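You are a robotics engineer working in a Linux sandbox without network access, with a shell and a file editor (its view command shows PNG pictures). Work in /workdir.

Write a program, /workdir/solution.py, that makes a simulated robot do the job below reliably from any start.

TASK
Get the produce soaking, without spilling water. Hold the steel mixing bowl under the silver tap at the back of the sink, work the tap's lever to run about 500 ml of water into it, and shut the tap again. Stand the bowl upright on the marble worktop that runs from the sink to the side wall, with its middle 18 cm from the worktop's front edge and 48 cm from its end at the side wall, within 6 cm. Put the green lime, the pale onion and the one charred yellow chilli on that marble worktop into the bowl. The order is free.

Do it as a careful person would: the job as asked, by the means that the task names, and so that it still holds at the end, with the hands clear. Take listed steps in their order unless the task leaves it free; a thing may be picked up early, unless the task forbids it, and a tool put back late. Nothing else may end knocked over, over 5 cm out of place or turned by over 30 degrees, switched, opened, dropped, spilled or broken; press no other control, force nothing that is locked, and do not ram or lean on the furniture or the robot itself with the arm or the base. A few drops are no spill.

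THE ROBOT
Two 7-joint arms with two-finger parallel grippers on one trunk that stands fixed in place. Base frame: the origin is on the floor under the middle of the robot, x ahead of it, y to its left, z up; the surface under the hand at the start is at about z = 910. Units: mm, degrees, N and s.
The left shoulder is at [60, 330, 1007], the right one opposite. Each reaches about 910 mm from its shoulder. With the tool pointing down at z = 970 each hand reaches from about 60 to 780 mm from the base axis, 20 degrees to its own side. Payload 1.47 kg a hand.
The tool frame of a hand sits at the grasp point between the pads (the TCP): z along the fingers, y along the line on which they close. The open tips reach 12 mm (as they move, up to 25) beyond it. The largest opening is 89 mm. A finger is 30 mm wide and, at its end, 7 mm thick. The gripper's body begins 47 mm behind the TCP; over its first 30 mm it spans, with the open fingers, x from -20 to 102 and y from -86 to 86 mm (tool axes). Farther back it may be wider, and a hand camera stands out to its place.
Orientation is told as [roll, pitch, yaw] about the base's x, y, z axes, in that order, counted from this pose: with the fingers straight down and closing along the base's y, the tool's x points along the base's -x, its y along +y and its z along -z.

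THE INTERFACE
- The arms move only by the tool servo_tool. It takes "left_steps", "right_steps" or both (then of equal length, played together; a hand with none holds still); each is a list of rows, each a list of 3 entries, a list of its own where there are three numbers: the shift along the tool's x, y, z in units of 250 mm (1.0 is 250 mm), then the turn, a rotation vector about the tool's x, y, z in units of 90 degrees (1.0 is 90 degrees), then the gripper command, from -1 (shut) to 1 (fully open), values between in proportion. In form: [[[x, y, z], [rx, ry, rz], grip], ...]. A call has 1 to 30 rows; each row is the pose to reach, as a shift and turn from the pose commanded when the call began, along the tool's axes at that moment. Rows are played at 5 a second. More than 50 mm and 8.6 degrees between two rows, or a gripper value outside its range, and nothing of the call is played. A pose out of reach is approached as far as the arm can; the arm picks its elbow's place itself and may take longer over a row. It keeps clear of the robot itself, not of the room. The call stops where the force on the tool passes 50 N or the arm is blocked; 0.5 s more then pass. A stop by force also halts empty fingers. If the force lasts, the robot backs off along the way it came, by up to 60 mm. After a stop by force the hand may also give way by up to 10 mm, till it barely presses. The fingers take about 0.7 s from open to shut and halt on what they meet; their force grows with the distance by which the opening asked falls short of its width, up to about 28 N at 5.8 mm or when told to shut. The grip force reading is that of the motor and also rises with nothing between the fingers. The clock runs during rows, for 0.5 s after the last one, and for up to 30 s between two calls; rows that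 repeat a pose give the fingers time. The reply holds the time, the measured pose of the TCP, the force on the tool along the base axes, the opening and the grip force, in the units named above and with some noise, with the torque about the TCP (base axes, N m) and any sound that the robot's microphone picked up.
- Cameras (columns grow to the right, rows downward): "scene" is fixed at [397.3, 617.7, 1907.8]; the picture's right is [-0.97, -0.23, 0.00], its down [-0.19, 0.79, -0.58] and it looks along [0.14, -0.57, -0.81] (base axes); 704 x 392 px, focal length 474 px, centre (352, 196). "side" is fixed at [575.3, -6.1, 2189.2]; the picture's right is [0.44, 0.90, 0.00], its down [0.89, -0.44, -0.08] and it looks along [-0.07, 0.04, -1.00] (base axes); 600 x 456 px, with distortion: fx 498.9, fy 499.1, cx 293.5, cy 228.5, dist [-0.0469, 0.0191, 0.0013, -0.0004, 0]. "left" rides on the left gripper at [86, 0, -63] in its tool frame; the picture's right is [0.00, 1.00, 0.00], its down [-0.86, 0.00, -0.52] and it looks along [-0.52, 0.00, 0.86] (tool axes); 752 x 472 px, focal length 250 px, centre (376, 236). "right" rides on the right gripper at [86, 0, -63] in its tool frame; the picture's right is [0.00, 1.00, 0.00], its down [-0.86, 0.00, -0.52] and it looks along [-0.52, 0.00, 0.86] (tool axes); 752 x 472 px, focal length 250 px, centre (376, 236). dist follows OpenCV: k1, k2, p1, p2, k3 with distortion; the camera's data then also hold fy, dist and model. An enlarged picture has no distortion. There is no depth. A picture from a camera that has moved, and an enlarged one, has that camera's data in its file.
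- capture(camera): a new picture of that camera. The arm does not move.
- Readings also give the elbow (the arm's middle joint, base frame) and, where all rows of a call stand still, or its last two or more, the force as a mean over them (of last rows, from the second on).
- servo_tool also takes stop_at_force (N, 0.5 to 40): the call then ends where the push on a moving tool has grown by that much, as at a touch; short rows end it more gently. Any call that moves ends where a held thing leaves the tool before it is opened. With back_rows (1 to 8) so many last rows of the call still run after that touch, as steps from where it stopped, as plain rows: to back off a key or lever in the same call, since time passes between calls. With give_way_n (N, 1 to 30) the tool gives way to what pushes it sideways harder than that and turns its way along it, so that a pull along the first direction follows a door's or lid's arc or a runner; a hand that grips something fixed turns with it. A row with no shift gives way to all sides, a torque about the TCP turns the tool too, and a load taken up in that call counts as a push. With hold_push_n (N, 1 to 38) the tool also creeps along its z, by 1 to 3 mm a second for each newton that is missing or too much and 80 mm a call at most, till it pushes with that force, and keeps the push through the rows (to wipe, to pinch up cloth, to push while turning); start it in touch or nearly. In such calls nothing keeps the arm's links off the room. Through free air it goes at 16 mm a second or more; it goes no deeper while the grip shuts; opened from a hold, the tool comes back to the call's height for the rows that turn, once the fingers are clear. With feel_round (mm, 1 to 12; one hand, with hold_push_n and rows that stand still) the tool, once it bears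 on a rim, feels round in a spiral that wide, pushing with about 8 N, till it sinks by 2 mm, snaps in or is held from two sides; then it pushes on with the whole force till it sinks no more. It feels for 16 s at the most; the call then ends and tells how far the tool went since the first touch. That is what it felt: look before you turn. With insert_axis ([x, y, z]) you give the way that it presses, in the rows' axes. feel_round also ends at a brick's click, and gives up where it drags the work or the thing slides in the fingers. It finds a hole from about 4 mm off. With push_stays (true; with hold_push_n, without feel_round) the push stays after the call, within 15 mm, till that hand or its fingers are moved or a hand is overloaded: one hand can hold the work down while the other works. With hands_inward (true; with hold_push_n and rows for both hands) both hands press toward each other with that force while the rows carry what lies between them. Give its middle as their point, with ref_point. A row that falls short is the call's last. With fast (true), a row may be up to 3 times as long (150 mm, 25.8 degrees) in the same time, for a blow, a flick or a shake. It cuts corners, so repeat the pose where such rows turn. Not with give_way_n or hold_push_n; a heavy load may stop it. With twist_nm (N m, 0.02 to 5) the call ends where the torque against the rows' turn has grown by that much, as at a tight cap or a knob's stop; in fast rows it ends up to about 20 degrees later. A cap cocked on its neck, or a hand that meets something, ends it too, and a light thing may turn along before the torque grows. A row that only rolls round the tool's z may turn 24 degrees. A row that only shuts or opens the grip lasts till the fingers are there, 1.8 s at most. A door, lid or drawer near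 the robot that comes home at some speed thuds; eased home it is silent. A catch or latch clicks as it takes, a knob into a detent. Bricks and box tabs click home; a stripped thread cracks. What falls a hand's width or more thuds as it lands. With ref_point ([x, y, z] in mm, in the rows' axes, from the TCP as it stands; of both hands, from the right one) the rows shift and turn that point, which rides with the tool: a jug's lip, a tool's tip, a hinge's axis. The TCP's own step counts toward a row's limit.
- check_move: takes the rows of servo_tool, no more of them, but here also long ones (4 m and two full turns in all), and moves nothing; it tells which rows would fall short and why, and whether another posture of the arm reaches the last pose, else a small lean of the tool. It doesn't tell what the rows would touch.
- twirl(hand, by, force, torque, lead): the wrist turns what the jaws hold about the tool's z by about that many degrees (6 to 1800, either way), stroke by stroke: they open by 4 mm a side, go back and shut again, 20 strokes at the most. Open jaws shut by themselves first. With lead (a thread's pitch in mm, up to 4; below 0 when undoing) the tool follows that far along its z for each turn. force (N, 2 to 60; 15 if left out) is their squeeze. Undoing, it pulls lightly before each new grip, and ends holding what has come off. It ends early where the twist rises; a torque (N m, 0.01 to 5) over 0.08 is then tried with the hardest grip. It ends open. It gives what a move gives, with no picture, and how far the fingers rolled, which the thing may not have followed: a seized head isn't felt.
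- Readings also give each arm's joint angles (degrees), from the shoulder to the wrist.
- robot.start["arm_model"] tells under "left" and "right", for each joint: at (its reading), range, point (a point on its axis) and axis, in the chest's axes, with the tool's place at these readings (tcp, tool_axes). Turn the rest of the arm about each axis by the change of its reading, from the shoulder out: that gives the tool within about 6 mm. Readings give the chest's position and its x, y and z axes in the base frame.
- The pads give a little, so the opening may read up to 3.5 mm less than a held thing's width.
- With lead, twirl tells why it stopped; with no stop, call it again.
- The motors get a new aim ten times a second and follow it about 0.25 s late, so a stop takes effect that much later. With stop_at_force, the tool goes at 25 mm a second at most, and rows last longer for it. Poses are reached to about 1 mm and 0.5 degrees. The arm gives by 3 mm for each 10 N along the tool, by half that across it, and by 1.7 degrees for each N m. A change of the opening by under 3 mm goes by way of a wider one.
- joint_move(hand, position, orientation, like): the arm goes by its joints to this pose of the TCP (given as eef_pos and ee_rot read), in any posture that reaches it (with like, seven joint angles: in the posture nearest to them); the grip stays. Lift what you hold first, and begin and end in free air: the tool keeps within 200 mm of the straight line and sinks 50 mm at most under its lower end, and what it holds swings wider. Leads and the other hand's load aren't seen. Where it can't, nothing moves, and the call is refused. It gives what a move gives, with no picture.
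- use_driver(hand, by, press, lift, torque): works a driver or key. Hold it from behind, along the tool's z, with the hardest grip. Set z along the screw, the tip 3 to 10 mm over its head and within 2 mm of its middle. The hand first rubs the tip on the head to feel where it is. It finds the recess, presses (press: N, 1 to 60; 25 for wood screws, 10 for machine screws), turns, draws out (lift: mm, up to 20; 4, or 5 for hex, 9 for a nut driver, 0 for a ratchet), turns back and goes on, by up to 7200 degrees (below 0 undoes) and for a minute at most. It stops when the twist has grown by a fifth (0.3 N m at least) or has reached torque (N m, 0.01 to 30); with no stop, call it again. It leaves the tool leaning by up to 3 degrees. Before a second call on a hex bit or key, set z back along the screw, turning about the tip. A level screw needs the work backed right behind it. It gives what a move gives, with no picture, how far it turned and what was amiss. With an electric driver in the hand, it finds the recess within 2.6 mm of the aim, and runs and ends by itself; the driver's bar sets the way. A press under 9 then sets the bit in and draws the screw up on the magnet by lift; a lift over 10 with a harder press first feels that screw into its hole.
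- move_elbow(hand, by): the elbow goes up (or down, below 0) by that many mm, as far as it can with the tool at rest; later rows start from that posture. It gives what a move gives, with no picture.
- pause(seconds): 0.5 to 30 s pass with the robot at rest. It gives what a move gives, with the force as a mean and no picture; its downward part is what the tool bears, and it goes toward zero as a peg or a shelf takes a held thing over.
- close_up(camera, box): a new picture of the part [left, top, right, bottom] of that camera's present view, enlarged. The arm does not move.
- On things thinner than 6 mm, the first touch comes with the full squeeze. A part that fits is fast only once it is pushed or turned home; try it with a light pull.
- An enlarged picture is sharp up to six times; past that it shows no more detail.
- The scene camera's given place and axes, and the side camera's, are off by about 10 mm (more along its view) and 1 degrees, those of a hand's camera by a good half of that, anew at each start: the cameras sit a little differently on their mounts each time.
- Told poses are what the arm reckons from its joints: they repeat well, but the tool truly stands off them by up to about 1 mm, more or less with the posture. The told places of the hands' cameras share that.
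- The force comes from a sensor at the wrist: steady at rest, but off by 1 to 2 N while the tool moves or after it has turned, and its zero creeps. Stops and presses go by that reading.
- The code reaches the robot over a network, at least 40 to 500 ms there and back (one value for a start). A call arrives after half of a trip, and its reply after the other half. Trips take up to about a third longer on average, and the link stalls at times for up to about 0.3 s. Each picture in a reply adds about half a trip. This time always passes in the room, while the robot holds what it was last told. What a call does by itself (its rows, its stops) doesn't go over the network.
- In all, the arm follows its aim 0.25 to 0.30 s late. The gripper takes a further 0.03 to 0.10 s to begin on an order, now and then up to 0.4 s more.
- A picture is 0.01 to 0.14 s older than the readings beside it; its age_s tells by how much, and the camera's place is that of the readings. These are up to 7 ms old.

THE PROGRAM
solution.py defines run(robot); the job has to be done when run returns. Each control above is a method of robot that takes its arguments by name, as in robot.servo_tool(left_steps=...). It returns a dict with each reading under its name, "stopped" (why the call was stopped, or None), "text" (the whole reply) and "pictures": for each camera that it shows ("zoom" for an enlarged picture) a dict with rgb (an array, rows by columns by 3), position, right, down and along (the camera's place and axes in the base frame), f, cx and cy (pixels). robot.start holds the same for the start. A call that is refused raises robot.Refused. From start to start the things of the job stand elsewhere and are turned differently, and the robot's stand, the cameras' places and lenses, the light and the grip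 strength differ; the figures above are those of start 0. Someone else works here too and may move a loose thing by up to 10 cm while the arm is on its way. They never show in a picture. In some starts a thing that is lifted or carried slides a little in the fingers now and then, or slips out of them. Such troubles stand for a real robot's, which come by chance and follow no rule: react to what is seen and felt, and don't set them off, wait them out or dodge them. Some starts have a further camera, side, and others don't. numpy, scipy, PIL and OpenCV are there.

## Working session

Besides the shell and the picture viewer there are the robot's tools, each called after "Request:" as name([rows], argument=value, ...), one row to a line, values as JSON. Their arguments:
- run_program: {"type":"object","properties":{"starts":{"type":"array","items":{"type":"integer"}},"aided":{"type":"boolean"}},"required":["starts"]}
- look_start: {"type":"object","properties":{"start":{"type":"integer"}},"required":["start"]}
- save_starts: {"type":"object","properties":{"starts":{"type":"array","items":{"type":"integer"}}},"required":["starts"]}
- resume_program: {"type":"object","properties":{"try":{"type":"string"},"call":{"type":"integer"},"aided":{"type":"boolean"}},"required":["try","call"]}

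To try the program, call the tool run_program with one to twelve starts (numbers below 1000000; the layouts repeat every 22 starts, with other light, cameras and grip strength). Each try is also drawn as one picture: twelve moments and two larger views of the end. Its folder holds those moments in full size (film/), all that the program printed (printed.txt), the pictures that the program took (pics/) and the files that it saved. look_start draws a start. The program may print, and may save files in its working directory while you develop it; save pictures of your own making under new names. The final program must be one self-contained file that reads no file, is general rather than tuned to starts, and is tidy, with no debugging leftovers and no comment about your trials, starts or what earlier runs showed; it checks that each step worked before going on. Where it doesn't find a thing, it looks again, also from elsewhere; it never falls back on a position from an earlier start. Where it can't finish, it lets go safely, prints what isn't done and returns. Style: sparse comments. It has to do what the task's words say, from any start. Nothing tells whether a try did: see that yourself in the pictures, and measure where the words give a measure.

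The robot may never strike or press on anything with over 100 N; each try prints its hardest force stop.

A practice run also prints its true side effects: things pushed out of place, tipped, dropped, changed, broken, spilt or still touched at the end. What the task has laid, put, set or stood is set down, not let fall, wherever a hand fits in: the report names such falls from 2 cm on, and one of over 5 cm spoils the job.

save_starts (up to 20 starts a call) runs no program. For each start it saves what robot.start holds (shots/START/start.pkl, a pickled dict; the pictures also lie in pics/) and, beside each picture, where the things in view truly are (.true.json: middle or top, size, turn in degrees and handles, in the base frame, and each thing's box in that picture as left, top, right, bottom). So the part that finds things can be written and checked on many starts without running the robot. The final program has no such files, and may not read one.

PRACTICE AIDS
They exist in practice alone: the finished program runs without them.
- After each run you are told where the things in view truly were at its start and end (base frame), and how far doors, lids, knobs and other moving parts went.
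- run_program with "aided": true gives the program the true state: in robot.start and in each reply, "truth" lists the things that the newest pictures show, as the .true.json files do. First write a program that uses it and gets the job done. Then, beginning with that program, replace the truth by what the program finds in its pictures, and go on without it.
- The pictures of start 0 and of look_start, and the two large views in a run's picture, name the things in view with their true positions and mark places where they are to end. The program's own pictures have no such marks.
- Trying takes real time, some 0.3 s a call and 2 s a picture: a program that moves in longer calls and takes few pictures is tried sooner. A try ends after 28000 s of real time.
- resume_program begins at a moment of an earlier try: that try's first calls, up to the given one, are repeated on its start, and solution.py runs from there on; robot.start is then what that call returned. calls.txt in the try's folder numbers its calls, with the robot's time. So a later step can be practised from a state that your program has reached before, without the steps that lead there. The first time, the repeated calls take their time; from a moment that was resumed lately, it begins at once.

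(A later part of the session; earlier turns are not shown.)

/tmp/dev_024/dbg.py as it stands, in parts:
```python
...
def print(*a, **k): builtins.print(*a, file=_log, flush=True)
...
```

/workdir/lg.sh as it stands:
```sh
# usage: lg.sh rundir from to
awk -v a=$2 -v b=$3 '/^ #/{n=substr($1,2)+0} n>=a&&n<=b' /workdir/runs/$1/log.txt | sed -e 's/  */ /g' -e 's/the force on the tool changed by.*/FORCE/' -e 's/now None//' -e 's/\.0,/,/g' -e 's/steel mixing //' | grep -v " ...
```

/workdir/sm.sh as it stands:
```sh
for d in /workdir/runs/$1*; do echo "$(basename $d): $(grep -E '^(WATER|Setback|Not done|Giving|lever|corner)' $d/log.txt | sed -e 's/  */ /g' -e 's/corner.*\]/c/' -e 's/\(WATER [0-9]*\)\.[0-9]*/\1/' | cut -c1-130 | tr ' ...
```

```bash
cd /workdir && bash sm.sh 026; grep -h "^fill\|^setdown\|^drop" runs/026*/log.txt | cut -c1-200; for s in 200001 860041; do grep "servo r" runs/026_start$s/log.txt | sed 's/  */ /g; s/F \[.*\] o/o/' | cut -c1-130 | sed -n 6,22p; done; cat dev/p4_see.py
```

```text
026_start200001: c 0.65;lever [ 0. -0.5 0. ] 1.0;WATER 501;lever [0. 0. 0.] 1.0;
026_start420012: c 0.64;lever [0. 1.5 0. ] 0.91;WATER 486;lever [-0.2 -0.5 0. ] 0.9;
026_start7013: c 0.7;lever [ 0.8 -1. 0. ] 0.99;WATER 478;lever [0.2 0.2 0. ] 0.99;
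026_start860041: c 0.68;Setback: the bowl isn't where it was;lever [ 1.2 -1.2 0. ] 0.94;WATER 488;lever [-0.2 0.2 0. ] 0.94;
fill 8 21 50 [  -0.9  -39.    23.8  136.2   28.4   63.3 -128.9] [(array([350., 857., 984.]), 57, 5, 35, 28)]
setdown [  20.   24.   23.   23.   19.   13. -100.   17.]
drop chilli 20 [ -6.3 -40.8   0. ] 0 -14 0 [  62.9   10.4  -31.    81.5   -1.9  101.4 -120.8]
drop lime 19 [-28.2  22.2   0. ] -9 6 15 [ 40.7   3.2  -6.7  90.6  10.7  89.5 106.7]
drop onion 19 [32.9 -0.8  0. ] 1 -8 -1 [  38.5   12.1   -1.8   77.5   -6.7   94.4 -157.5]
fill 8 21 40 [  17.9  -54.9    0.5  147.7    8.8   67.3 -113.5] [(array([341., 863., 975.]), 71, 5, 34, 37)]
setdown [  24.   22.   23.   19.   21.   21. -100.    3.]
drop chilli 17 [16.7 38.9  0. ] 1 12 0 [  51.7    6.4  -27.7   88.1   13.2   80.  -142.9]
drop onion 17 [ 34.3 -37.4   0. ] -9 5 23 [ -3.5   2.7  31.2  91.8 -10.4  79.8 -94.2]
drop lime 18 [-45.5  -1.8   0. ] -2 8 10 [30.9  3.4  1.9 89.2 -4.  94.3 42.9]
fill 8 23 27 [ 18.8 -25.6   4.4 131.1   4.3  53.2 -96.2] [(array([347., 833., 982.]), 62, 4, 58, 30)]
setdown [  22.   22.   22.   23.   22.   23. -100.   23.]
drop chilli 19 [46.7 19.7  0. ] 18 16 0 [ 12.7   4.7  10.1  95.5   8.7  57.8 -67. ]
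drop lime 25 [ -3.  -36.7   0. ] -5 9 12 [ 44.    9.9 -19.8  83.8  -6.3  85.3 -36.7]
drop onion 15 [-26.2  40.9   0. ] -11 -2 16 [ 55.8  18.7 -40.   73.5  23.   94.5  67.3]
fill 8 23 27 [  -9.3  -28.8   27.3  130.2   19.9   55.7 -108.3] [(array([335., 844., 981.]), 60, 5, 54, 29)]
fill 8 23 63 [   7.4  -20.6   -6.7  124.1   17.9   66.8 -157.4] [(array([351., 844., 974.]), 58, 5, 46, 27)]
setdown [  20.   22.   24.   22.   23.   23. -100.   23.]
drop chilli 21 [-38.7 -12.2   0. ] 10 15 0 [ 12.7  25.3  30.7  61.2 -22.4 111.7  89.3]
drop lime 16 [ 35.5 -36.5   0. ] -3 -5 18 [  36.7   24.3  -19.5   62.7    2.1   96.3 -127.3]
drop onion 15 [13.4 48.4  0. ] -10 5 12 [ 67.2  29.7 -63.7  69.2  37.6  93.6 128.4]
 #18 servo r t32.5 p [395 -86 991] o 12.3 26.4 q [ 1 -29 30 143 30 46 -129]
 #19 servo r t34.6 p [ 399 -83 1007] o 12.3 26.9 q [ 4 -32 27 145 35 42 -132]
 #20 servo r t40.5 p [ 451 21 1034] o 12.3 26.2 q [ 0 -11 38 125 21 39 -117]
 #21 servo r t45.9 p [ 502 124 1018] o 12.3 26.4 q [ 5 16 44 103 -10 38 -93]
 #22 servo r t52.4 p [552 228 934] o 12.3 26.2 q [ 25 43 33 77 -26 40 -86]
 #23 servo r t53.8 p [561 245 930] o 12.3 26.1 q [ 28 48 32 69 -26 43 -87]
 #24 servo r t54.7 p [561 245 930] o 12.3 26.2 q [ 28 48 32 69 -26 43 -87]
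 #58 servo r t105.2 p [ 515 138 1008] o 15.3 25.3 q [ 6 22 44 99 -14 39 -94]
 #59 servo r t110.8 p [ 468 31 1031] o 15.3 25.5 q [ -11 -7 48 121 22 40 -122]
 #60 servo r t116.1 p [ 423 -75 1034] o 15.3 24.5 q [ -6 -28 31 136 38 50 -142]
 #61 servo r t119.9 p [ 400 -129 1035] o 15.3 25.3 q [ -6 -37 24 143 39 56 -149]
 #62 servo r t122.6 p [ 398 -131 1002] o 15.3 25.3 q [ -4 -35 25 147 40 51 -150] stopped in row 11 (right hand): the force on the 
 #63 servo r t125.3 p [ 398 -132 1002] o 50.1 0.0 q [ -4 -35 25 147 40 51 -150]
 #64 servo r t129.5 p [ 377 -166 1082] o 50.1 0.0 q [ -6 -43 16 140 34 68 -148]
 #66 servo r t134.7 p [ 361 -199 1275] o 50.1 0.1 q [-16 -57 18 122 25 72 -17]
 #71 servo r t142.6 p [ 291 -353 1176] o 50.1 0.1 q [ 0 -82 -1 150 -5 69 1]
 #73 servo r t143.9 p [ 291 -353 1176] o 58.8 0.1 q [ 0 -81 -1 149 -5 69 1]
 #20 servo r t44.8 p [ 649 -339 1296] o 50.1 0.1 q [-6 -3 5 85 1 55 -1]
 #23 servo r t50.8 p [ 477 -257 1062] o 50.1 0.0 q [ 9 -20 -7 126 18 64 -157]
 #25 servo r t52.7 p [ 482 -257 1062] o 50.1 0.0 q [ 9 -19 -7 125 18 64 -157]
 #26 servo r t56.7 p [ 494 -232 992] o 50.1 0.1 q [ 11 -14 -6 132 21 52 -159]
 #27 servo r t59.0 p [ 494 -233 991] o 12.9 27.3 q [ 11 -14 -6 132 20 52 -158]
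 #28 servo r t60.7 p [ 497 -228 1008] o 12.9 27.2 q [ 12 -16 -8 133 27 51 -163]
 #29 servo r t66.9 p [ 540 -121 1036] o 12.9 26.8 q [ 17 -5 0 119 25 49 -148]
 #30 servo r t72.4 p [ 584 -15 1032] o 12.9 27.4 q [ 23 10 5 103 19 46 -134]
 #31 servo r t78.3 p [ 627 91 1001] o 12.9 26.6 q [ 30 29 6 81 11 46 -121]
 #32 servo r t84.4 p [664 179 921] o 13.2 26.6 q [ 36 54 5 54 7 48 -114]
 #33 servo r t86.3 p [664 180 920] o 13.2 26.0 q [ 36 54 5 53 7 48 -114]
 #65 servo r t147.2 p [ 617 77 1014] o 15.3 25.7 q [ 27 25 8 85 10 46 -120]
 #66 servo r t152.7 p [ 571 -26 1034] o 15.3 25.2 q [ 19 6 9 107 18 45 -132]
 #67 servo r t158.2 p [ 524 -129 1035] o 15.3 26.1 q [ 14 -10 4 124 25 47 -145]
 #68 servo r t161.3 p [ 501 -180 1035] o 15.3 26.0 q [ 12 -16 0 130 26 50 -151]
 #69 servo r t164.6 p [ 498 -184 994] o 14.1 26.2 q [ 12 -14 0 134 26 45 -153] stopped in row 12 (right hand): the force on the to
 #70 servo r t167.6 p [ 499 -184 996] o 50.1 0.0 q [ 12 -14 0 134 26 45 -153]


class Picture:
    """A hand camera's picture with the pose of the tool that carried it."""

    def __init__(self, shot, tool, opening):
        self.tool, self.opening = tool, opening
        self.place = np.array(shot["position"], float)
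        self.axes = self.told_axes = np.column_stack([shot[way] for way in ("right", "down", "along")])
        self.focal, self.middle = shot["f"], np.array([shot["cx"], shot["cy"]]) - 0.5
        self.rgb = np.asarray(shot["rgb"], np.float32)
        self.light = np.log(cv2.GaussianBlur(self.rgb.mean(2), (0, 0), 0.8) + 12)

    def mounted(self, seat, tilt):
        """The camera's pose for a seat on the tool and a tilt about the TCP."""
        tcp, axes = self.tool
        swing = Rotation.from_rotvec(np.radians(tilt) @ axes.T).as_matrix()
        return tcp + apply(swing, seat @ axes.T), swing @ self.told_axes

    def project(self, points, pose=None):
        place, axes = pose or (self.place, self.axes)
        local = (points - place[..., None, :]) @ axes
        return self.middle + self.focal * local[..., :2] / np.maximum(local[..., 2:], 1)

    def cast(self, pixels, z):
        """Where the pixels' rays meet the level z."""
        rays = (pixels - self.middle) / self.focal @ self.axes[:, :2].T + self.axes[:, 2]
        return self.place + rays * (z - self.place[2]) / np.minimum(rays[..., 2:], -1e-3)

    def cover(self, *bodies):
        """The pixels that convex bodies hide."""
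        mask = np.zeros(self.light.shape, np.uint8)
        for points in bodies:
            cv2.fillConvexPoly(mask, cv2.convexHull(self.project(points).clip(-1e4, 1e4).astype(np.int32)), 1)
        return mask > 0

    def gripper(self):
        half, tip = self.opening / 2, tip_reach(self.opening)
        finger = [(x, half + y, tip - back) for x in (-17, 17) for y, back in ((-1, -1), (9, -1), (-1, 50), (22, 45))]
        knuckle = [(x, y, z) for x in (-17, 18)
                   for y, z in ((half, tip - 36), (half + 26, tip - 38), (10, -60), (half + 32, -60))]
        palm = [(x, y, -44) for x in (-40, 24) for y in (0, 55)]
        parts = [np.multiply(part, (1, side, 1)) for part in (finger, knuckle, palm) for side in (-1, 1)]
        return self.cover(*[in_base(part, self.tool) for part in parts])


class Eye:
    """A hand's camera, with its seat and tilt on the tool once these are measured."""

    def __init__(self, robot, hand):
        self.robot, self.hand = robot, hand
        self.seat, self.tilt = CAMERA_PLACE, np.zeros(3)

    def look(self):
        shot = self.robot.capture(camera=self.hand.name)["pictures"][self.hand.name]
        picture = Picture(shot, self.hand.pose, self.hand.opening)
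        picture.place, picture.axes = picture.mounted(self.seat, self.tilt)
        return picture


def sample(channel, pixels):
    flat = pixels.reshape(-1, pixels.shape[-2], 2).astype(np.float32)
    values = cv2.remap(channel, flat, None, cv2.INTER_LINEAR, borderMode=cv2.BORDER_CONSTANT, borderValue=np.nan)
    return values.reshape(pixels.shape[:-1])


def rises(picture, dark, light, span, pose=None):
    """How much the brightness rises across edges, each marked by a point on either side."""
    a, b = picture.project(dark, pose), picture.project(light, pose)
    middle, across = (a + b) / 2, span * unit(b - a + 1e-9)
    return np.nan_to_num(sample(picture.light, middle + across) - sample(picture.light, middle - across))


def climb(score, start, spread, rounds=8, count=400):
    """Maximise a function of batches of vectors by narrowing a cloud of guesses."""
    rng = np.random.default_rng(0)
    best = np.asarray(start, float) + rng.normal(size=(count, len(start))) * spread
    for _ in range(rounds):
        guesses = rng.multivariate_normal(best.mean(0), 1.5 * np.cov(best.T), count)
        guesses[:10] = best[:10]
        scores = score(guesses)
        best = guesses[top(scores, count // 10)]
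    return best[0], scores.max()


def edge_points(edges):
    """Pairs of points along straight edges, given as (end, end, way to the lighter side, count)."""
    points = np.vstack([np.linspace(a, b, count) for a, b, _, count in edges])
    ways = np.vstack([np.tile(way, (count, 1)) for _, _, way, count in edges])
    return np.array([points - 0.1 * ways, points + 0.1 * ways])


def ring(count):
    return apply(turn(EZ, np.arange(count) * 360 / count), EX)


def level_grid(low, size, z, pitch=1):
    return np.moveaxis(np.mgrid[:size[0]:pitch, :size[1]:pitch, :1][..., 0], 0, -1) + at_height(low, z)


def find_seat(picture):
    """Where the camera sits on the tool, from the outline of the open fingers; None if that is unclear."""
    near, far, tip = picture.opening / 2, picture.opening / 2 + 6.6, tip_reach(picture.opening)
    edges = []
    for side in (-1, 1):
        edges += [((-15, side * near, tip - 32), (-15, side * near, tip - 4), -side * EY, 14),
                  ((-11, side * near, tip), (11, side * near, tip), -side * EY, 14),
                  ((15, side * (near + 2), tip), (15, side * (far - 2), tip), EZ, 6),
                  ((15, side * far, tip - 16), (15, side * far, tip - 3), side * EY, 12)]
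    edges, seat = in_base(edge_points(edges), picture.tool), in_tool(picture.place, picture.tool)[0]

    def fits(seats, span):
        return np.tanh(rises(picture, *edges, span, picture.mounted(seats, np.zeros(3)))).mean(1)

    for span, spread in ((9, 6), (4, 2), (1.5, 0.7)):
        seat, fit = climb(lambda seats: fits(seats, span), seat, spread)
    print("seat", seat, round(float(fit), 2))  # DEBUG
    return seat if fit > 0.45 else None


def find_corner(pictures, seats):
    """The worktop's corner and each camera's tilt, from the edges of the sink unit; None if they don't show."""
    edges = edge_points([(at_height(a, TOP), at_height(b, TOP), way, 30) for a, b, way in UNIT_EDGES])
    drain = DRAIN + ring(20) * np.reshape([21.1, 32.9, 20.9, 33.1], (4, 1, 1))
    edges = np.concatenate([edges, drain.reshape(2, -1, 3)], 1)

    def fits(guesses, span):
        placed = edges[:, None] + (guesses[:, :3] * [1, 1, 0])[:, None]
        tilts = guesses[:, 2:].reshape(len(guesses), -1, 3).swapaxes(0, 1)
        each = [np.tanh(4 * rises(picture, *placed, span, picture.mounted(seat, tilt))).mean(1)
                for picture, seat, tilt in zip(pictures, seats, tilts)]
        return np.mean(each, 0) - 0.002 * (guesses[:, 2:] ** 2).sum(1)

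    grid = np.pad(np.mgrid[100:520:12.0, -850:-300:12.0].reshape(2, -1).T, ((0, 0), (0, 3 * len(pictures))))
    best = grid[np.argmax(fits(grid, 5))]
    for span, mm, degrees in ((4, 6, 0.6), (1.5, 2, 0.25)):
        best, fit = climb(lambda guesses: fits(guesses, span), best, [mm, mm] + [degrees] * 3 * len(pictures), 12)
    print("corner", best, round(float(fit), 2))  # DEBUG
    return (best[:2], best[2:].reshape(-1, 3)) if fit > 0.5 else None


def find_lever(picture, hub):
    """The lever's hub as its flat top shows it, or None."""
    tip = hub + LEVER_LENGTH * LEVER_WAY
    places = level_grid(tip - 16, (32, 32), tip[2], 0.25).reshape(-1, 1, 3)
    fits = np.tanh(8 * rises(picture, places + 5.1 * ring(24), places + 4.9 * ring(24), 1.5)).mean(1)
    print("lever", places[np.argmax(fits), 0] - tip, round(float(fits.max()), 2))  # DEBUG
    return hub + places[fits > fits.max() - 0.03, 0].mean(0) - tip if fits.max() > 0.7 else None


def circle_fits(picture, low, size, z, radius):
    """How well a level circle lies on the picture's edges, for middles a mm apart."""
    view = sample(np.where(picture.gripper(), np.nan, picture.light), picture.project(level_grid(low, size, z)))
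    along_x, along_y = np.gradient(cv2.GaussianBlur(view, (5, 5), 1))
    seen = np.isfinite(along_x + along_y)
    slope = np.where(seen, along_x + 1j * along_y, 0)
    edges = slope ** 2 / (np.abs(slope) ** 2 + 0.02 ** 2)
    reach = int(radius) + 3
    offsets = np.mgrid[-reach:reach + 1, -reach:reach + 1].T @ [1j, 1]
    weights = np.maximum(1 - np.abs(np.abs(offsets) - radius), 0)
    weights /= weights.sum()
    match = fftconvolve(edges, weights * np.exp(-2j * np.angle(offsets)), "same").real
    return match / np.sqrt(np.maximum(fftconvolve(seen, weights, "same"), 0.3))


def find_circles(picture, low, size, circles, least):
    fits = np.mean([circle_fits(picture, low, size, z, radius) for z, radius in circles], 0)
    print("circles", circles[0][1], low + np.unravel_index(np.argmax(fits), size), round(float(fits.max()), 2))  # DEBUG
    return low + np.unravel_index(np.argmax(fits), size) if fits.max() > least else None


def find_bowl(picture, room, least=0.36):
    return find_circles(picture, room.corner[:2] + [-110, -10], (740, 790), BOWL_EDGES, least)


def find_roll(picture, room):
    circles = [(TOP + ROLL_HEIGHT, radius) for radius in (ROLL_CORE, ROLL_RADIUS)]
    return find_circles(picture, room.corner[:2], (640, 640), circles, 0.57)


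def tints(picture, room):
    """How much greener and yellower than the marble each pixel is, and the pixels of the bowl."""
    red, green, blue = np.moveaxis(np.log(cv2.GaussianBlur(picture.rgb, (0, 0), 1) + 6), 2, 0)
    bowl = picture.cover(bowl_balls()[:, :3] * 1.1 + at_height(room.bowl, RIM + 6))
    marble = picture.project(level_grid(room.corner + 15, (595, 595), TOP, 5))
    colours = [np.where(picture.gripper(), np.nan, tint) for tint in (green - red, (red + green) / 2 - blue)]
    plain = np.array([sample(np.where(bowl, np.nan, tint), marble).ravel() for tint in colours])
    plain = plain[:, np.isfinite(plain[1])]
    if plain.shape[1] < 50:
        raise Failed("the worktop isn't in view")
    plain = plain[:, plain[1] <= np.percentile(plain[1], 60)].mean(1)
    return colours[0] - plain[0], colours[1] - plain[1], bowl


def ramp(value, zero, one):
    return np.clip((value - zero) / (one - zero), 0, 1)


def likeness(name, green, yellow):
    if name == "lime":
        return ramp(yellow, 0.2, 0.7) * ramp(green, 0, 0.06)
    if name == "chilli":
        return ramp(yellow, 0.1, 0.4) * ramp(green, -0.08, -0.18)
    return ramp(yellow + 1.5 * green, 0.02, 0.14) * ramp(yellow, 0.55, 0.4) * ramp(green, 0.04, 0)


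def outline_fits(picture, alike, middles, shapes, blur):
    """How well ellipsoids (unit balls stretched by `shapes`) part alike pixels from others."""
    sight = np.linalg.solve(shapes, (middles - picture.place)[..., None])[..., 0]
    across = unit(np.cross(sight, [0.6, 0.8, 0]))
    outline = ring(32)[:, :2] @ np.stack([across, unit(np.cross(sight, across))], 1) @ shapes.swapaxes(-1, -2)
    outline /= np.sqrt(np.maximum(1 - norm(sight) ** -2, 0.2))[:, None, None]
    core, inner, outer = (sample(alike, picture.project(middles[:, None] + outline * k)) for k in (0.5, 1 - blur, 1 + blur))
    return np.nan_to_num(inner - outer).mean(1) * np.nan_to_num(core).mean(1)


def find_round(picture, alike, name, places, least):
    """The lime or onion, if it stands near one of these places."""
    (sizes, height), floor = SHAPES[name], places[0, 2]

    def fits(guesses, blur, sizes):
        middles = guesses * [1, 1, 0] + (floor + height) * EZ
        return outline_fits(picture, alike, middles, turn(EZ, guesses[:, 2]) * sizes, blur)

    best = at_height(places[np.argmax(fits(places, 0.25, np.mean(sizes)))], 0)
    best, _ = climb(lambda guesses: fits(guesses, 0.1, sizes), best, [3, 3, 45], 6, 200)
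    print("round", name, floor, best, round(float(fits(best[None], 0.2, sizes)[0]), 2))  # DEBUG
    if fits(best[None], 0.2, sizes)[0] < least:
        return None
    return Piece(name, best, best[2] if name == "lime" else None, floor)


def patch_hull(points):
    """The area, middle and heading of the hull round some points."""
    m = cv2.moments(cv2.convexHull(points[:, :2].astype(np.float32)))
    heading = np.degrees(np.arctan2(2 * m["mu11"], m["mu20"] - m["mu02"])) / 2
    return m["m00"], np.array([m["m10"], m["m01"]]) / max(m["m00"], 1), heading


def find_chilli(picture, alike, places):
    """The char breaks the chilli's colour into patches; its body is their hull."""
    view = sample(alike, picture.project(places))
    groups, count = ndimage.label(ndimage.maximum_filter(view > 0.5, 15))
    strong = np.bincount(groups[view > 0.95], minlength=count + 1)
    body = groups == np.argmax(strong)
    if strong.max() < 150 or np.isnan(view[body]).mean() > 0.03:
        return None
    area, middle, heading = patch_hull(places[body & (view > 0.5)])
    print("chilli", middle, round(heading), round(area), strong.max())  # DEBUG
    return Piece("chilli", middle, heading) if 700 < area < 3200 else None


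def find_piece(picture, room, name):
    """The piece where it lies on the worktop, or None."""
    green, yellow, bowl = tints(picture, room)
    alike = np.where(bowl, np.nan, likeness(name, green, yellow))
    floor = picture.cast(np.indices(alike.shape[::-1]).T, TOP)[..., 0] < room.corner[0] + 9
    if name == "chilli":
        return find_chilli(picture, alike * ~floor, level_grid(room.corner + 16 * EY, (610, 630), TOP + 12))
    places = level_grid(room.corner + [10, 30, 0], (580, 600), TOP, 5).reshape(-1, 3)
    return find_round(picture, np.where(floor & (name == "onion"), np.nan, alike), name, places, 0.4)


def find_inside(picture, room):
    """The pieces that show in the bowl."""
    green, yellow, _ = tints(picture, room)
    places = level_grid(room.bowl - 80, (160, 160), BOWL_FLOOR + 5, 3).reshape(-1, 3)
    out = norm(places[:, :2] - room.bowl)
    pieces = [find_round(picture, likeness(name, green, yellow), name, places[out < 58], 0.28) for name in SHAPES]
    orange = (sample(likeness("chilli", green, yellow), picture.project(places + 10 * EZ)) > 0.55) & (out < 78)
    if orange.sum() > 12:
        pieces.append(Piece("chilli", *patch_hull(places[orange])[1:], BOWL_FLOOR))
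    return [piece for piece in pieces if piece]
```

```bash
cd /workdir && (python3 dev/fake.py "range(300,350)" f > tmp/fa.txt 2>&1 &) ; python3 -c "
import random
random.seed(5)
for b in range(8):
    L=list(range(22)); random.shuffle(L)
    n=[22*random.randrange(50,45000)+l for l in L]
    print(n[:11],n[11:])" | tee tmp/starts.txt
```

```text
[589576, 404064, 263622, 562605, 231207, 104821, 201172, 892018, 891333, 642459, 183771] [191753, 3654, 8773, 303082, 311769, 240232, 241120, 418214, 453321, 287856, 778555]
[96275, 447994, 513452, 442390, 694239, 456405, 267508, 694927, 682397, 255028, 83281] [370460, 34073, 516754, 583990, 27157, 792738, 604975, 529061, 543736, 835206, 14189]
[492371, 740573, 881792, 523947, 214764, 491240, 398570, 787084, 133868, 451588, 457846] [442543, 256997, 113836, 904835, 215753, 447047, 698613, 233976, 71087, 117811, 867122]
[154845, 244489, 627658, 538872, 216276, 85841, 607587, 426145, 204684, 654455, 895591] [245168, 753986, 655012, 704912, 459154, 691776, 396209, 420691, 678855, 583276, 212339]
[807531, 964665, 406023, 701338, 382974, 424756, 491420, 937830, 258673, 838304, 17787] [684934, 789738, 362545, 470977, 969470, 395702, 668573, 417521, 722497, 934572, 972337]
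[114752, 968333, 601794, 248832, 890371, 838553, 745716, 960676, 607813, 437480, 900409] [798717, 919330, 391394, 40937, 283101, 231832, 846639, 637030, 900886, 938453, 261701]
[852006, 295755, 344018, 540353, 2056, 506468, 585560, 402666, 592287, 167019, 790121] [540160, 53104, 793982, 885734, 435641, 137828, 426843, 787197, 740213, 490407, 838625]
[471190, 816890, 888031, 778827, 203950, 470316, 908663, 814699, 542985, 619923, 623492] [327432, 712513, 421381, 692540, 548672, 554596, 230402, 860147, 857454, 375705, 434795]
```

Request:
run_program(starts=[589576,404064,263622,562605,231207,104821,201172,892018,891333,642459,183771])

```text
start 589576: the program ran to its end; ended at 251 s after 130 calls; force stops 0; side effects: none; picture: runs/027_start589576/film.png
truly, at the start (base frame, mm): steel mixing bowl middle [483.0, -56.0, 972.0], turned 180.0 degrees; sink unit worktop top [685.0, -270.0, 910.0], turned -90.0 degrees; roasted chilli middle [498.0, -477.0, 920.0], turned 30.0 degrees; lime middle [573.0, -340.0, 934.0]; onion middle [829.0, -119.0, 949.0], turned 142.0 degrees
truly, at the end (base frame, mm): steel mixing bowl middle [551.0, -88.0, 972.0], turned -170.0 degrees; sink unit worktop top [685.0, -270.0, 910.0], turned -90.0 degrees; roasted chilli middle [523.0, -112.0, 924.0], turned 109.0 degrees; lime middle [554.0, -50.0, 938.0]; onion middle [585.0, -111.0, 955.0], turned -113.0 degrees; sponge middle [580.0, 650.0, 926.0]
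truly, parts that move: tap spout turns from 0 (shut) to 60 (open) degrees: 0 at the start, 0 to 0 on the way, 0 at the end; tap lever turns from 0 (shut) to 40 (open) degrees: 0 at the start, 0 to 14 on the way, -0 at the end

start 404064: the program ran to its end; ended at 287 s after 124 calls; force stops 0; side effects: none; picture: runs/027_start404064/film.png
truly, at the start (base frame, mm): steel mixing bowl middle [527.0, -28.0, 972.0], turned 170.0 degrees; sink unit worktop top [635.0, -220.0, 910.0], turned -90.0 degrees; roasted chilli middle [362.0, -353.0, 920.0], turned -28.0 degrees; lime middle [500.0, -388.0, 934.0]; onion middle [843.0, -226.0, 949.0], turned -177.0 degrees
truly, at the end (base frame, mm): steel mixing bowl middle [506.0, -42.0, 972.0], turned -162.0 degrees; sink unit worktop top [635.0, -220.0, 910.0], turned -90.0 degrees; roasted chilli middle [541.0, -22.0, 924.0], turned 131.0 degrees; lime middle [509.0, -82.0, 938.0]; onion middle [473.0, -19.0, 955.0], turned 167.0 degrees; sponge middle [530.0, 700.0, 926.0]; tap spout middle [797.0, 368.0, 1182.0], turned to 0.0 degrees (shut 0.0, open 60.0)
truly, parts that move: tap spout turns from 0 (shut) to 60 (open) degrees: 0 at the start, 0 to 0 on the way, 0 at the end; tap lever turns from 0 (shut) to 40 (open) degrees: 0 at the start, 0 to 15.1 on the way, 0 at the end

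start 263622: the program ran to its end; ended at 298 s after 156 calls; force stops 0; side effects: none; picture: runs/027_start263622/film.png
truly, at the start (base frame, mm): steel mixing bowl middle [644.0, -125.0, 972.0], turned 0.0 degrees; sink unit worktop top [635.0, -320.0, 910.0], turned -90.0 degrees; roasted chilli middle [374.0, -372.0, 920.0], turned 50.0 degrees; lime middle [548.0, -389.0, 934.0]; onion middle [704.0, -480.0, 949.0], turned 173.0 degrees
truly, at the end (base frame, mm): steel mixing bowl middle [510.0, -144.0, 972.0], turned 7.0 degrees; sink unit worktop top [635.0, -320.0, 910.0], turned -90.0 degrees; roasted chilli middle [530.0, -110.0, 930.0], turned 63.0 degrees; lime middle [472.0, -117.0, 940.0]; onion middle [529.0, -170.0, 953.0], turned 5.0 degrees; sponge middle [530.0, 600.0, 926.0]
truly, parts that move: tap spout turns from 0 (shut) to 60 (open) degrees: 0 at the start, 0 to 0 on the way, 0 at the end; tap lever turns from 0 (shut) to 40 (open) degrees: 0 at the start, 0 to 15.6 on the way, -0 at the end; sink unit cupboard door turns from 0 (shut) to 94 (open) degrees: 0 at the start, 0 to 0 on the way, 0 at the end

start 562605: the program ran to its end; ended at 427 s after 187 calls; force stops 0; side effects: none; picture: runs/027_start562605/film.png
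truly, at the start (base frame, mm): steel mixing bowl middle [469.0, 3.0, 972.0], turned 1.0 degrees; sink unit worktop top [585.0, -220.0, 910.0], turned -90.0 degrees; roasted chilli middle [333.0, -396.0, 920.0], turned 73.0 degrees; lime middle [481.0, -343.0, 934.0]; onion middle [604.0, -321.0, 949.0], turned -112.0 degrees
truly, at the end (base frame, mm): steel mixing bowl middle [451.0, -48.0, 972.0], turned 12.0 degrees; sink unit worktop top [585.0, -220.0, 910.0], turned -90.0 degrees; roasted chilli middle [488.0, -31.0, 924.0], turned -70.0 degrees; lime middle [420.0, -20.0, 938.0]; onion middle [451.0, -84.0, 955.0], turned -52.0 degrees; tap spout middle [747.0, 368.0, 1182.0], turned to 0.0 degrees (shut 0.0, open 60.0); sponge middle [480.0, 700.0, 926.0]
truly, parts that move: tap spout turns from 0 (shut) to 60 (open) degrees: 0 at the start, 0 to 0 on the way, 0 at the end; tap lever turns from 0 (shut) to 40 (open) degrees: 0 at the start, 0 to 14.9 on the way, -0 at the end; sink unit cupboard door turns from 0 (shut) to 94 (open) degrees: 0 at the start, 0 to 0 on the way, 0 at the end

start 231207: the program ran to its end; ended at 256 s after 124 calls; force stops 0; side effects: none; picture: runs/027_start231207/film.png
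truly, at the start (base frame, mm): steel mixing bowl middle [731.0, -92.0, 972.0], turned -5.0 degrees; sink unit worktop top [685.0, -220.0, 910.0], turned -90.0 degrees; roasted chilli middle [692.0, -291.0, 920.0], turned 111.0 degrees; lime middle [486.0, -279.0, 934.0]; onion middle [579.0, -356.0, 949.0], turned 100.0 degrees
truly, at the end (base frame, mm): steel mixing bowl middle [552.0, -38.0, 972.0], turned 20.0 degrees; sink unit worktop top [685.0, -220.0, 910.0], turned -90.0 degrees; lime middle [561.0, -83.0, 940.0]; onion middle [515.0, -25.0, 955.0], turned 111.0 degrees; sponge middle [580.0, 700.0, 926.0]
truly, parts that move: tap spout turns from 0 (shut) to 60 (open) degrees: 0 at the start, 0 to 0 on the way, 0 at the end; tap lever turns from 0 (shut) to 40 (open) degrees: 0 at the start, 0 to 15.1 on the way, -0 at the end

start 104821: the program ran to its end; ended at 253 s after 125 calls; force stops 0; side effects: none; picture: runs/027_start104821/film.png
truly, at the start (base frame, mm): steel mixing bowl middle [646.0, -214.0, 972.0], turned -92.0 degrees; sink unit worktop top [685.0, -320.0, 910.0], turned -90.0 degrees; roasted chilli middle [545.0, -472.0, 920.0], turned -15.0 degrees; lime middle [723.0, -519.0, 934.0]; onion middle [934.0, -278.0, 949.0], turned 49.0 degrees; tap spout middle [847.0, 268.0, 1182.0], turned to 0.0 degrees (shut 0.0, open 60.0)
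truly, at the end (base frame, mm): steel mixing bowl middle [561.0, -145.0, 972.0], turned -57.0 degrees; sink unit worktop top [685.0, -320.0, 910.0], turned -90.0 degrees; roasted chilli middle [523.0, -170.0, 926.0], turned 109.0 degrees; lime middle [542.0, -102.0, 941.0]; onion middle [600.0, -161.0, 957.0], turned -134.0 degrees; sponge middle [580.0, 600.0, 926.0]
truly, parts that move: tap spout turns from 0 (shut) to 60 (open) degrees: 0 at the start, 0 to 0 on the way, 0 at the end; tap lever turns from 0 (shut) to 40 (open) degrees: 0 at the start, 0 to 14.9 on the way, -0 at the end

start 201172: the program ran to its end; ended at 257 s after 131 calls; force stops 0; side effects: none; picture: runs/027_start201172/film.png
truly, at the start (base frame, mm): steel mixing bowl middle [473.0, -79.0, 972.0], turned -4.0 degrees; sink unit worktop top [635.0, -269.0, 910.0], turned -90.0 degrees; roasted chilli middle [421.0, -403.0, 920.0], turned 12.0 degrees; lime middle [746.0, -192.0, 934.0]; onion middle [717.0, -373.0, 949.0], turned -144.0 degrees
truly, at the end (base frame, mm): steel mixing bowl middle [508.0, -94.0, 972.0], turned 13.0 degrees; sink unit worktop top [635.0, -269.0, 910.0], turned -90.0 degrees; roasted chilli middle [509.0, -139.0, 925.0], turned 173.0 degrees; lime middle [532.0, -59.0, 938.0]; onion middle [472.0, -81.0, 955.0], turned -113.0 degrees; sponge middle [530.0, 650.0, 926.0]; tap spout middle [797.0, 318.0, 1182.0], turned to 0.0 degrees (shut 0.0, open 60.0)
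truly, parts that move: tap spout turns from 0 (shut) to 60 (open) degrees: 0 at the start, 0 to 0 on the way, 0 at the end; tap lever turns from 0 (shut) to 40 (open) degrees: 0 at the start, 0 to 15.4 on the way, 0 at the end; sink unit cupboard door turns from 0 (shut) to 94 (open) degrees: 0 at the start, 0 to 0 on the way, 0 at the end

start 892018: the program ran to its end; ended at 251 s after 129 calls; force stops 0; side effects: none; picture: runs/027_start892018/film.png
truly, at the start (base frame, mm): steel mixing bowl middle [474.0, -80.0, 972.0], turned -90.0 degrees; sink unit worktop top [635.0, -270.0, 910.0], turned -90.0 degrees; roasted chilli middle [542.0, -433.0, 920.0], turned 45.0 degrees; lime middle [431.0, -433.0, 934.0]; onion middle [643.0, -391.0, 949.0], turned -12.0 degrees
truly, at the end (base frame, mm): steel mixing bowl middle [501.0, -95.0, 972.0], turned -97.0 degrees; sink unit worktop top [635.0, -270.0, 910.0], turned -90.0 degrees; roasted chilli middle [537.0, -104.0, 926.0], turned 127.0 degrees; lime middle [465.0, -71.0, 939.0]; onion middle [488.0, -117.0, 952.0], turned -7.0 degrees; tap spout middle [797.0, 318.0, 1182.0], turned to 0.0 degrees (shut 0.0, open 60.0)
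truly, parts that move: tap spout turns from 0 (shut) to 60 (open) degrees: 0 at the start, 0 to 0 on the way, 0 at the end; tap lever turns from 0 (shut) to 40 (open) degrees: 0 at the start, 0 to 14.5 on the way, -0 at the end

start 891333: the program ran to its end; ended at 246 s after 125 calls; force stops 0; side effects: none; picture: runs/027_start891333/film.png
truly, at the start (base frame, mm): steel mixing bowl middle [541.0, -80.0, 972.0], turned -90.0 degrees; sink unit worktop top [635.0, -269.0, 910.0], turned -90.0 degrees; roasted chilli middle [458.0, -486.0, 920.0], turned -62.0 degrees; lime middle [785.0, -230.0, 934.0]; onion middle [589.0, -437.0, 949.0], turned -118.0 degrees
truly, at the end (base frame, mm): steel mixing bowl middle [507.0, -91.0, 972.0], turned -48.0 degrees; sink unit worktop top [635.0, -269.0, 910.0], turned -90.0 degrees; roasted chilli middle [541.0, -70.0, 926.0], turned -38.0 degrees; lime middle [514.0, -133.0, 939.0]; onion middle [470.0, -80.0, 956.0], turned -94.0 degrees; tap spout middle [797.0, 318.0, 1182.0], turned to 0.0 degrees (shut 0.0, open 60.0)
truly, parts that move: tap spout turns from 0 (shut) to 60 (open) degrees: 0 at the start, 0 to 0 on the way, 0 at the end; tap lever turns from 0 (shut) to 40 (open) degrees: 0 at the start, 0 to 13.2 on the way, -0 at the end

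start 642459: the program ran to its end; ended at 283 s after 145 calls; force stops 0; side effects: none; picture: runs/027_start642459/film.png
truly, at the start (base frame, mm): steel mixing bowl middle [408.0, -103.0, 972.0], turned 25.0 degrees; sink unit worktop top [535.0, -270.0, 910.0], turned -90.0 degrees; roasted chilli middle [361.0, -387.0, 920.0], turned 59.0 degrees; lime middle [248.0, -390.0, 934.0]; onion middle [652.0, -241.0, 949.0], turned -20.0 degrees; tap spout middle [697.0, 318.0, 1182.0], turned to 0.0 degrees (shut 0.0, open 60.0)
truly, at the end (base frame, mm): steel mixing bowl middle [406.0, -95.0, 972.0], turned 24.0 degrees; sink unit worktop top [535.0, -270.0, 910.0], turned -90.0 degrees; roasted chilli middle [437.0, -76.0, 927.0], turned 81.0 degrees; lime middle [389.0, -137.0, 940.0]; onion middle [393.0, -76.0, 952.0], turned -108.0 degrees; sponge middle [430.0, 650.0, 926.0]; tap spout middle [697.0, 318.0, 1182.0], turned to 0.0 degrees (shut 0.0, open 60.0); dish soap block middle [600.0, 655.0, 928.0], turned -90.0 degrees; soap dish middle [600.0, 655.0, 918.0], turned -90.0 degrees
truly, parts that move: tap spout turns from 0 (shut) to 60 (open) degrees: 0 at the start, 0 to 0 on the way, 0 at the end; kitchen scale tare button slides from 0 (shut) to 2 (open) mm: -0 at the start, -0 to -0 on the way, -0 at the end; tap lever turns from 0 (shut) to 40 (open) degrees: 0 at the start, 0 to 13.3 on the way, 0 at the end; sink unit cupboard door turns from 0 (shut) to 94 (open) degrees: 0 at the start, 0 to 0 on the way, 0 at the end

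start 183771: the program ran to its end; ended at 265 s after 124 calls; force stops 0; side effects: none; picture: runs/027_start183771/film.png
truly, at the start (base frame, mm): steel mixing bowl middle [499.0, -125.0, 972.0], turned -99.0 degrees; sink unit worktop top [635.0, -320.0, 910.0], turned -90.0 degrees; roasted chilli middle [470.0, -509.0, 920.0], turned -58.0 degrees; lime middle [748.0, -337.0, 934.0]; onion middle [839.0, -293.0, 949.0], turned -15.0 degrees; tap spout middle [797.0, 268.0, 1182.0], turned to 0.0 degrees (shut 0.0, open 60.0)
truly, at the end (base frame, mm): steel mixing bowl middle [508.0, -140.0, 972.0], turned -109.0 degrees; sink unit worktop top [635.0, -320.0, 910.0], turned -90.0 degrees; lime middle [540.0, -165.0, 938.0]; onion middle [523.0, -104.0, 955.0], turned 52.0 degrees
truly, parts that move: tap spout turns from 0 (shut) to 60 (open) degrees: 0 at the start, 0 to 0 on the way, 0 at the end; tap lever turns from 0 (shut) to 40 (open) degrees: 0 at the start, 0 to 14.5 on the way, -0 at the end
```

```bash
cd /workdir; bash sm.sh 027; grep -c " ok " tmp/fa.txt; grep -v " ok " tmp/fa.txt | cut -c1-900; grep -o "Setback: [^;]*" tmp/fa.txt | sort | uniq -c
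```

```text
027_start104821: c 0.72;lever [ 0.5 -0.5 0. ] 0.88;WATER 503;lever [-0.5 -0.5 0. ] 0.9;
027_start183771: c 0.65;lever [-0.8 -1. 0. ] 0.91;WATER 496;lever [-0.2 -0.5 0. ] 0.93;
027_start201172: c 0.63;lever [-0.5 1. 0. ] 0.99;WATER 502;lever [ 0. -0.2 0. ] 0.98;
027_start231207: c 0.72;lever [-0.5 -0.5 0. ] 0.99;WATER 526;lever [ 0. -0.2 0. ] 0.99;
027_start263622: c 0.71;Setback: the bowl isn't where it was;lever [-0.8 0.5 0. ] 1.0;WATER 513;lever [ 0.8 -0.2 0. ] 1.0;
027_start404064: c 0.61;lever [1.2 1.8 0. ] 0.99;WATER 492;lever [-0.5 0.2 0. ] 1.0;
027_start562605: c 0.63;lever [0.5 1.8 0. ] 1.0;WATER 486;lever [ 0.2 -0.5 0. ] 1.0;Setback: the onion can't be set down in the bowl;Setback: the onion can't be set down in the bowl;
027_start589576: c 0.61;lever [-0.2 0. 0. ] 0.99;WATER 497;lever [0. 0.2 0. ] 0.99;
027_start642459: c 0.66;Setback: the bowl isn't where it was;lever [-1. 0.8 0. ] 0.99;WATER 492;lever [0. 0. 0.] 0.99;
027_start891333: c 0.68;lever [ 1.5 -0.5 0. ] 0.93;WATER 495;lever [-0.2 -0.5 0. ] 0.92;
027_start892018: c 0.62;lever [0.5 0.2 0. ] 0.92;WATER 501;lever [ 0.2 -0.2 0. ] 0.92;
31
      4 Setback: the bowl isn't where it was
      8 Setback: the chilli left the hand
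      1 Setback: the lime left the hand
      7 Setback: the onion left the hand
```

```bash
cd /workdir && bash lg.sh 027_start562605 108 190 170 | grep -v "^round\|^view" | sed 's/F \[.*\] o/o/' | head -90; ls runs/027_start562605/pics | grep png | tr '\n' ' '
```

```text
 #108 capture right
circles 122.5 [452.2 -48. ] 0.8
 #109 servo r t256.9 p [ 357 -195 1276] o 88.9 0.0 q [ 4 -52 14 122 3 68 10]
pick onion 28 h,p,l,s 179 4 -1 14 [-13.3 8.8 15.2 95.1 -2. 72.6 3.7] 1951
 #110 joint r t260.8 p [ 600 -322 1043] o 88.9 0.1 q [-10 9 11 95 -1 73 3] dq 3
 #111 capture right
 #112 servo r t263.0 p [ 600 -320 1015] o 88.9 0.0 q [-10 9 11 99 -2 68 4]
 #113 capture right
 #114 servo r t267.3 p [ 602 -320 948] o 88.9 0.0 q [ -9 12 11 106 -2 58 4]
 #115 servo r t270.0 p [ 604 -321 948] o 72.5 27.9 q [ -9 12 11 106 -2 58 4]
 #116 servo r t271.4 p [ 603 -321 959] o 72.5 27.9 q [ -9 12 11 105 -2 60 4]
 #117 servo r t273.5 p [ 598 -320 1043] o 72.2 26.3 q [-9 8 11 95 -1 72 3]
drop onion 22 [-23.7 -44.2 0. ] -25 -4 9 [ 53.1 15.7 -18.8 72.6 -5.5 115.2 -35. ]
 #118 joint r t276.8 p [ 549 -131 1225] o 71.8 26.4 q [ 24 3 2 75 -7 86 -19] dq 0
 #119 joint r t278.6 p [ 430 -91 1116] o 71.8 26.4 q [ 51 16 -16 72 -6 115 -34] dq 2
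 #120 capture right
circles 122.5 [451.2 -52. ] 0.33
drop onion 16 [-19.4 -44.2 0. ] -12 -9 9 [ 15.2 7.1 21.4 83. -5.6 104.3 -49.3]
 #121 joint r t282.9 p [ 434 -92 1114] o 71.8 26.1 q [ 16 7 20 83 -5 104 -50] dq 1
 #122 capture right
circles 122.5 [451.2 -51. ] 0.29
drop onion 13 [ -3.9 -48.7 0. ] -8 2 13 [ 41.2 -1.4 -6. 94. -7.4 90.9 -54. ]
 #123 joint r t286.9 p [ 448 -96 1114] o 71.8 26.6 q [ 16 -1 19 94 -7 91 -54] dq 25
 #124 capture right
circles 122.5 [452.2 -50. ] 0.35
drop onion 19 [-10.3 -43.3 0. ] -9 -1 10 [ 62.2 1.8 -28. 90.1 -4.3 95.4 -45.3]
 #125 joint r t290.8 p [ 443 -92 1113] o 71.8 26.4 q [ 59 2 -24 90 -4 95 -45] dq 3
 #126 capture right
circles 122.5 [452.2 -51. ] 0.33
Setback: the onion can't be set down in the bowl
 #127 servo r t292.9 p [ 442 -91 1113] o 71.8 26.2 q [ 58 2 -24 90 -4 95 -45]
 #128 joint r t295.2 p [ 576 -247 1161] o 71.8 26.2 q [ 43 2 -35 86 2 81 -30] dq 21
 #129 joint r t297.4 p [ 599 -322 1043] o 71.8 26.7 q [-12 9 14 95 -2 72 3] dq 1
 #130 servo r t302.8 p [ 604 -322 949] o 71.8 26.2 q [-11 12 13 106 -3 58 5] stopped in row 3 (right hand): FORCE
 #131 servo r t304.3 p [ 604 -322 949] o 88.9 0.0 q [-11 12 13 106 -3 58 5]
 #132 servo r t309.0 p [ 598 -322 1043] o 88.9 0.0 q [-11 9 13 95 -2 73 4]
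 #133 joint r t312.6 p [ 418 -158 1222] o 88.9 0.0 q [-29 -56 33 125 33 63 -10] dq 2
 #134 servo r t314.1 p [ 360 -195 1275] o 88.9 0.0 q [-25 -60 22 120 28 75 -12]
 #135 capture right
circles 122.5 [452.2 -48. ] 0.82
 #136 servo r t316.7 p [ 360 -195 1276] o 88.9 0.0 q [-26 -60 22 120 28 75 -12]
pick onion 26 h,p,l,s 176 1 0 -4 [-0.7 11.7 2.1 90.2 -0.4 76.9 5.3] 1932
 #137 joint r t320.0 p [ 604 -319 1043] o 88.9 0.1 q [-4 12 6 90 -1 77 6] dq 4
 #138 capture right
 #139 servo r t322.4 p [ 604 -319 1015] o 88.9 0.0 q [-4 12 6 94 -2 73 6]
 #140 capture right
 #141 servo r t327.6 p [ 604 -318 948] o 88.9 0.0 q [ 0 14 2 103 -1 62 6]
 #142 servo r t330.1 p [ 604 -319 948] o 71.8 27.7 q [ 0 14 2 103 0 62 5]
 #143 servo r t331.5 p [ 604 -319 960] o 71.8 28.3 q [ 0 14 2 101 0 64 5]
 #144 servo r t333.6 p [ 603 -319 1043] o 71.8 27.9 q [ 0 12 2 90 0 77 5]
drop onion 19 [-26.5 -41.5 0. ] -12 3 6 [ 45. 2.7 -8.2 88.1 -6. 100.2 -16.3]
 #145 joint r t337.3 p [ 519 -173 1251] o 71.8 27.9 q [10 0 12 73 -6 94 -5] dq 12
 #146 joint r t339.8 p [ 426 -89 1115] o 71.8 27.8 q [ 42 2 -6 88 -6 100 -16] dq 2
 #147 capture right
circles 122.5 [450.2 -51. ] 0.32
drop onion 14 [-16.5 -48.4 0. ] -21 10 14 [ 27. 5.9 16.4 85.6 -18.9 103.9 -22.3]
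 #148 joint r t343.2 p [ 436 -95 1116] o 71.8 27.9 q [ 28 6 15 86 -19 104 -22] dq 1
 #149 capture right
circles 122.5 [451.2 -51. ] 0.33
drop onion 18 [ -1.6 -39.8 0. ] -13 -2 6 [ 48.4 6.4 -13. 84.4 -7.1 99.4 -49.4]
 #150 joint r t346.9 p [ 451 -88 1113] o 71.8 27.8 q [ 46 6 -11 84 -7 100 -49] dq 2
 #151 capture right
circles 122.5 [451.2 -51. ] 0.35
drop onion 21 [-10.8 -51.1 0. ] -27 -2 15 [ 40.3 12.7 1. 76.5 -17.3 111.7 -45.5]
 #152 joint r t350.5 p [ 442 -98 1117] o 71.8 27.4 q [ 40 13 2 77 -17 112 -46] dq 0
 #153 capture right
circles 122.5 [451.2 -52. ] 0.34
Setback: the onion can't be set down in the bowl
 #154 servo r t352.5 p [ 442 -98 1117] o 71.8 28.0 q [ 40 13 2 76 -17 112 -46]
 #155 joint r t355.4 p [ 592 -263 1164] o 71.8 27.9 q [ 14 10 -1 75 -14 90 -11] dq 0
 #156 joint r t357.1 p [ 604 -319 1042] o 71.8 27.7 q [ 0 12 1 90 0 77 5] dq 1
 #157 servo r t362.6 p [ 604 -319 948] o 71.8 27.6 q [ 1 14 1 103 0 62 5]
 #158 servo r t363.9 p [ 605 -320 948] o 88.9 0.1 q [ 0 14 1 103 0 62 5]
 #159 servo r t368.6 p [ 603 -320 1044] o 88.9 0.2 q [ 0 11 1 91 0 76 5]
 #160 joint r t371.2 p [ 424 -154 1220] o 88.9 0.0 q [ -7 -46 24 127 15 54 0] dq 1
 #161 servo r t373.0 p [ 360 -201 1277] o 88.9 0.1 q [ -4 -54 15 122 13 69 -4]
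 #162 capture right
circles 122.5 [453.2 -48. ] 0.83
 #163 servo r t375.4 p [ 360 -201 1276] o 88.9 0.0 q [ -4 -54 15 122 13 69 -4]
pick onion 49 h,p,l,s 207 0 0 9 [ 3.8 13.9 -3.2 87. 0.7 79.5 -26.5] 1926
 #164 joint r t379.5 p [ 606 -319 1043] o 88.9 0.1 q [ 4 14 -3 87 1 80 -26] dq 0
 #165 capture right
 #166 servo r t381.6 p [ 606 -321 1014] o 88.9 0.1 q [ 3 14 -3 92 1 75 -27]
 #167 capture right
 #168 servo r t386.0 p [ 606 -321 947] o 88.9 0.0 q [ 3 16 -3 100 1 64 -27]
 #169 servo r t387.9 p [ 606 -321 948] o 72.5 27.4 q [ 4 16 -3 100 0 64 -27]
 #170 servo r t389.3 p [ 606 -321 959] o 72.5 27.4 q [ 4 15 -3 99 0 66 -27]
 #171 servo r t391.4 p [ 607 -320 1042] o 72.5 27.6 q [ 3 14 -3 87 0 79 -26]
drop onion 21 [ -1.4 -50.9 0. ] -26 -2 12 [ 40. 11.6 1.6 78.5 -19.2 108.2 -52. ]
 #172 joint r t395.1 p [ 542 -187 1112] o 72.5 27.6 q [ 16 12 8 78 -14 97 -41] dq 1
000_left.png 000_right.png 000_scene.png 000_side.png 001_left.png 002_right.png 010_right.png 013_right.png 017_right.png 020_right.png 039_left.png 069_left.png 087_right.png 089_right.png 093_right.png 096_right.png 099_right.png 107_right.png 115_right.png 119_right.png 121_right.png 129_right.png 138_right.png 141_right.png 143_right.png 151_right.png 154_right.png 156_right.png 158_right.png 168_right.png 172_right.png 174_right.png 182_right.png 184_right.png 186_right.png 188_right.png 198_right.png 202_right.png 204_right.png 212_right.png 214_right.png 216_right.png 218_right.png 226_right.png 
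```

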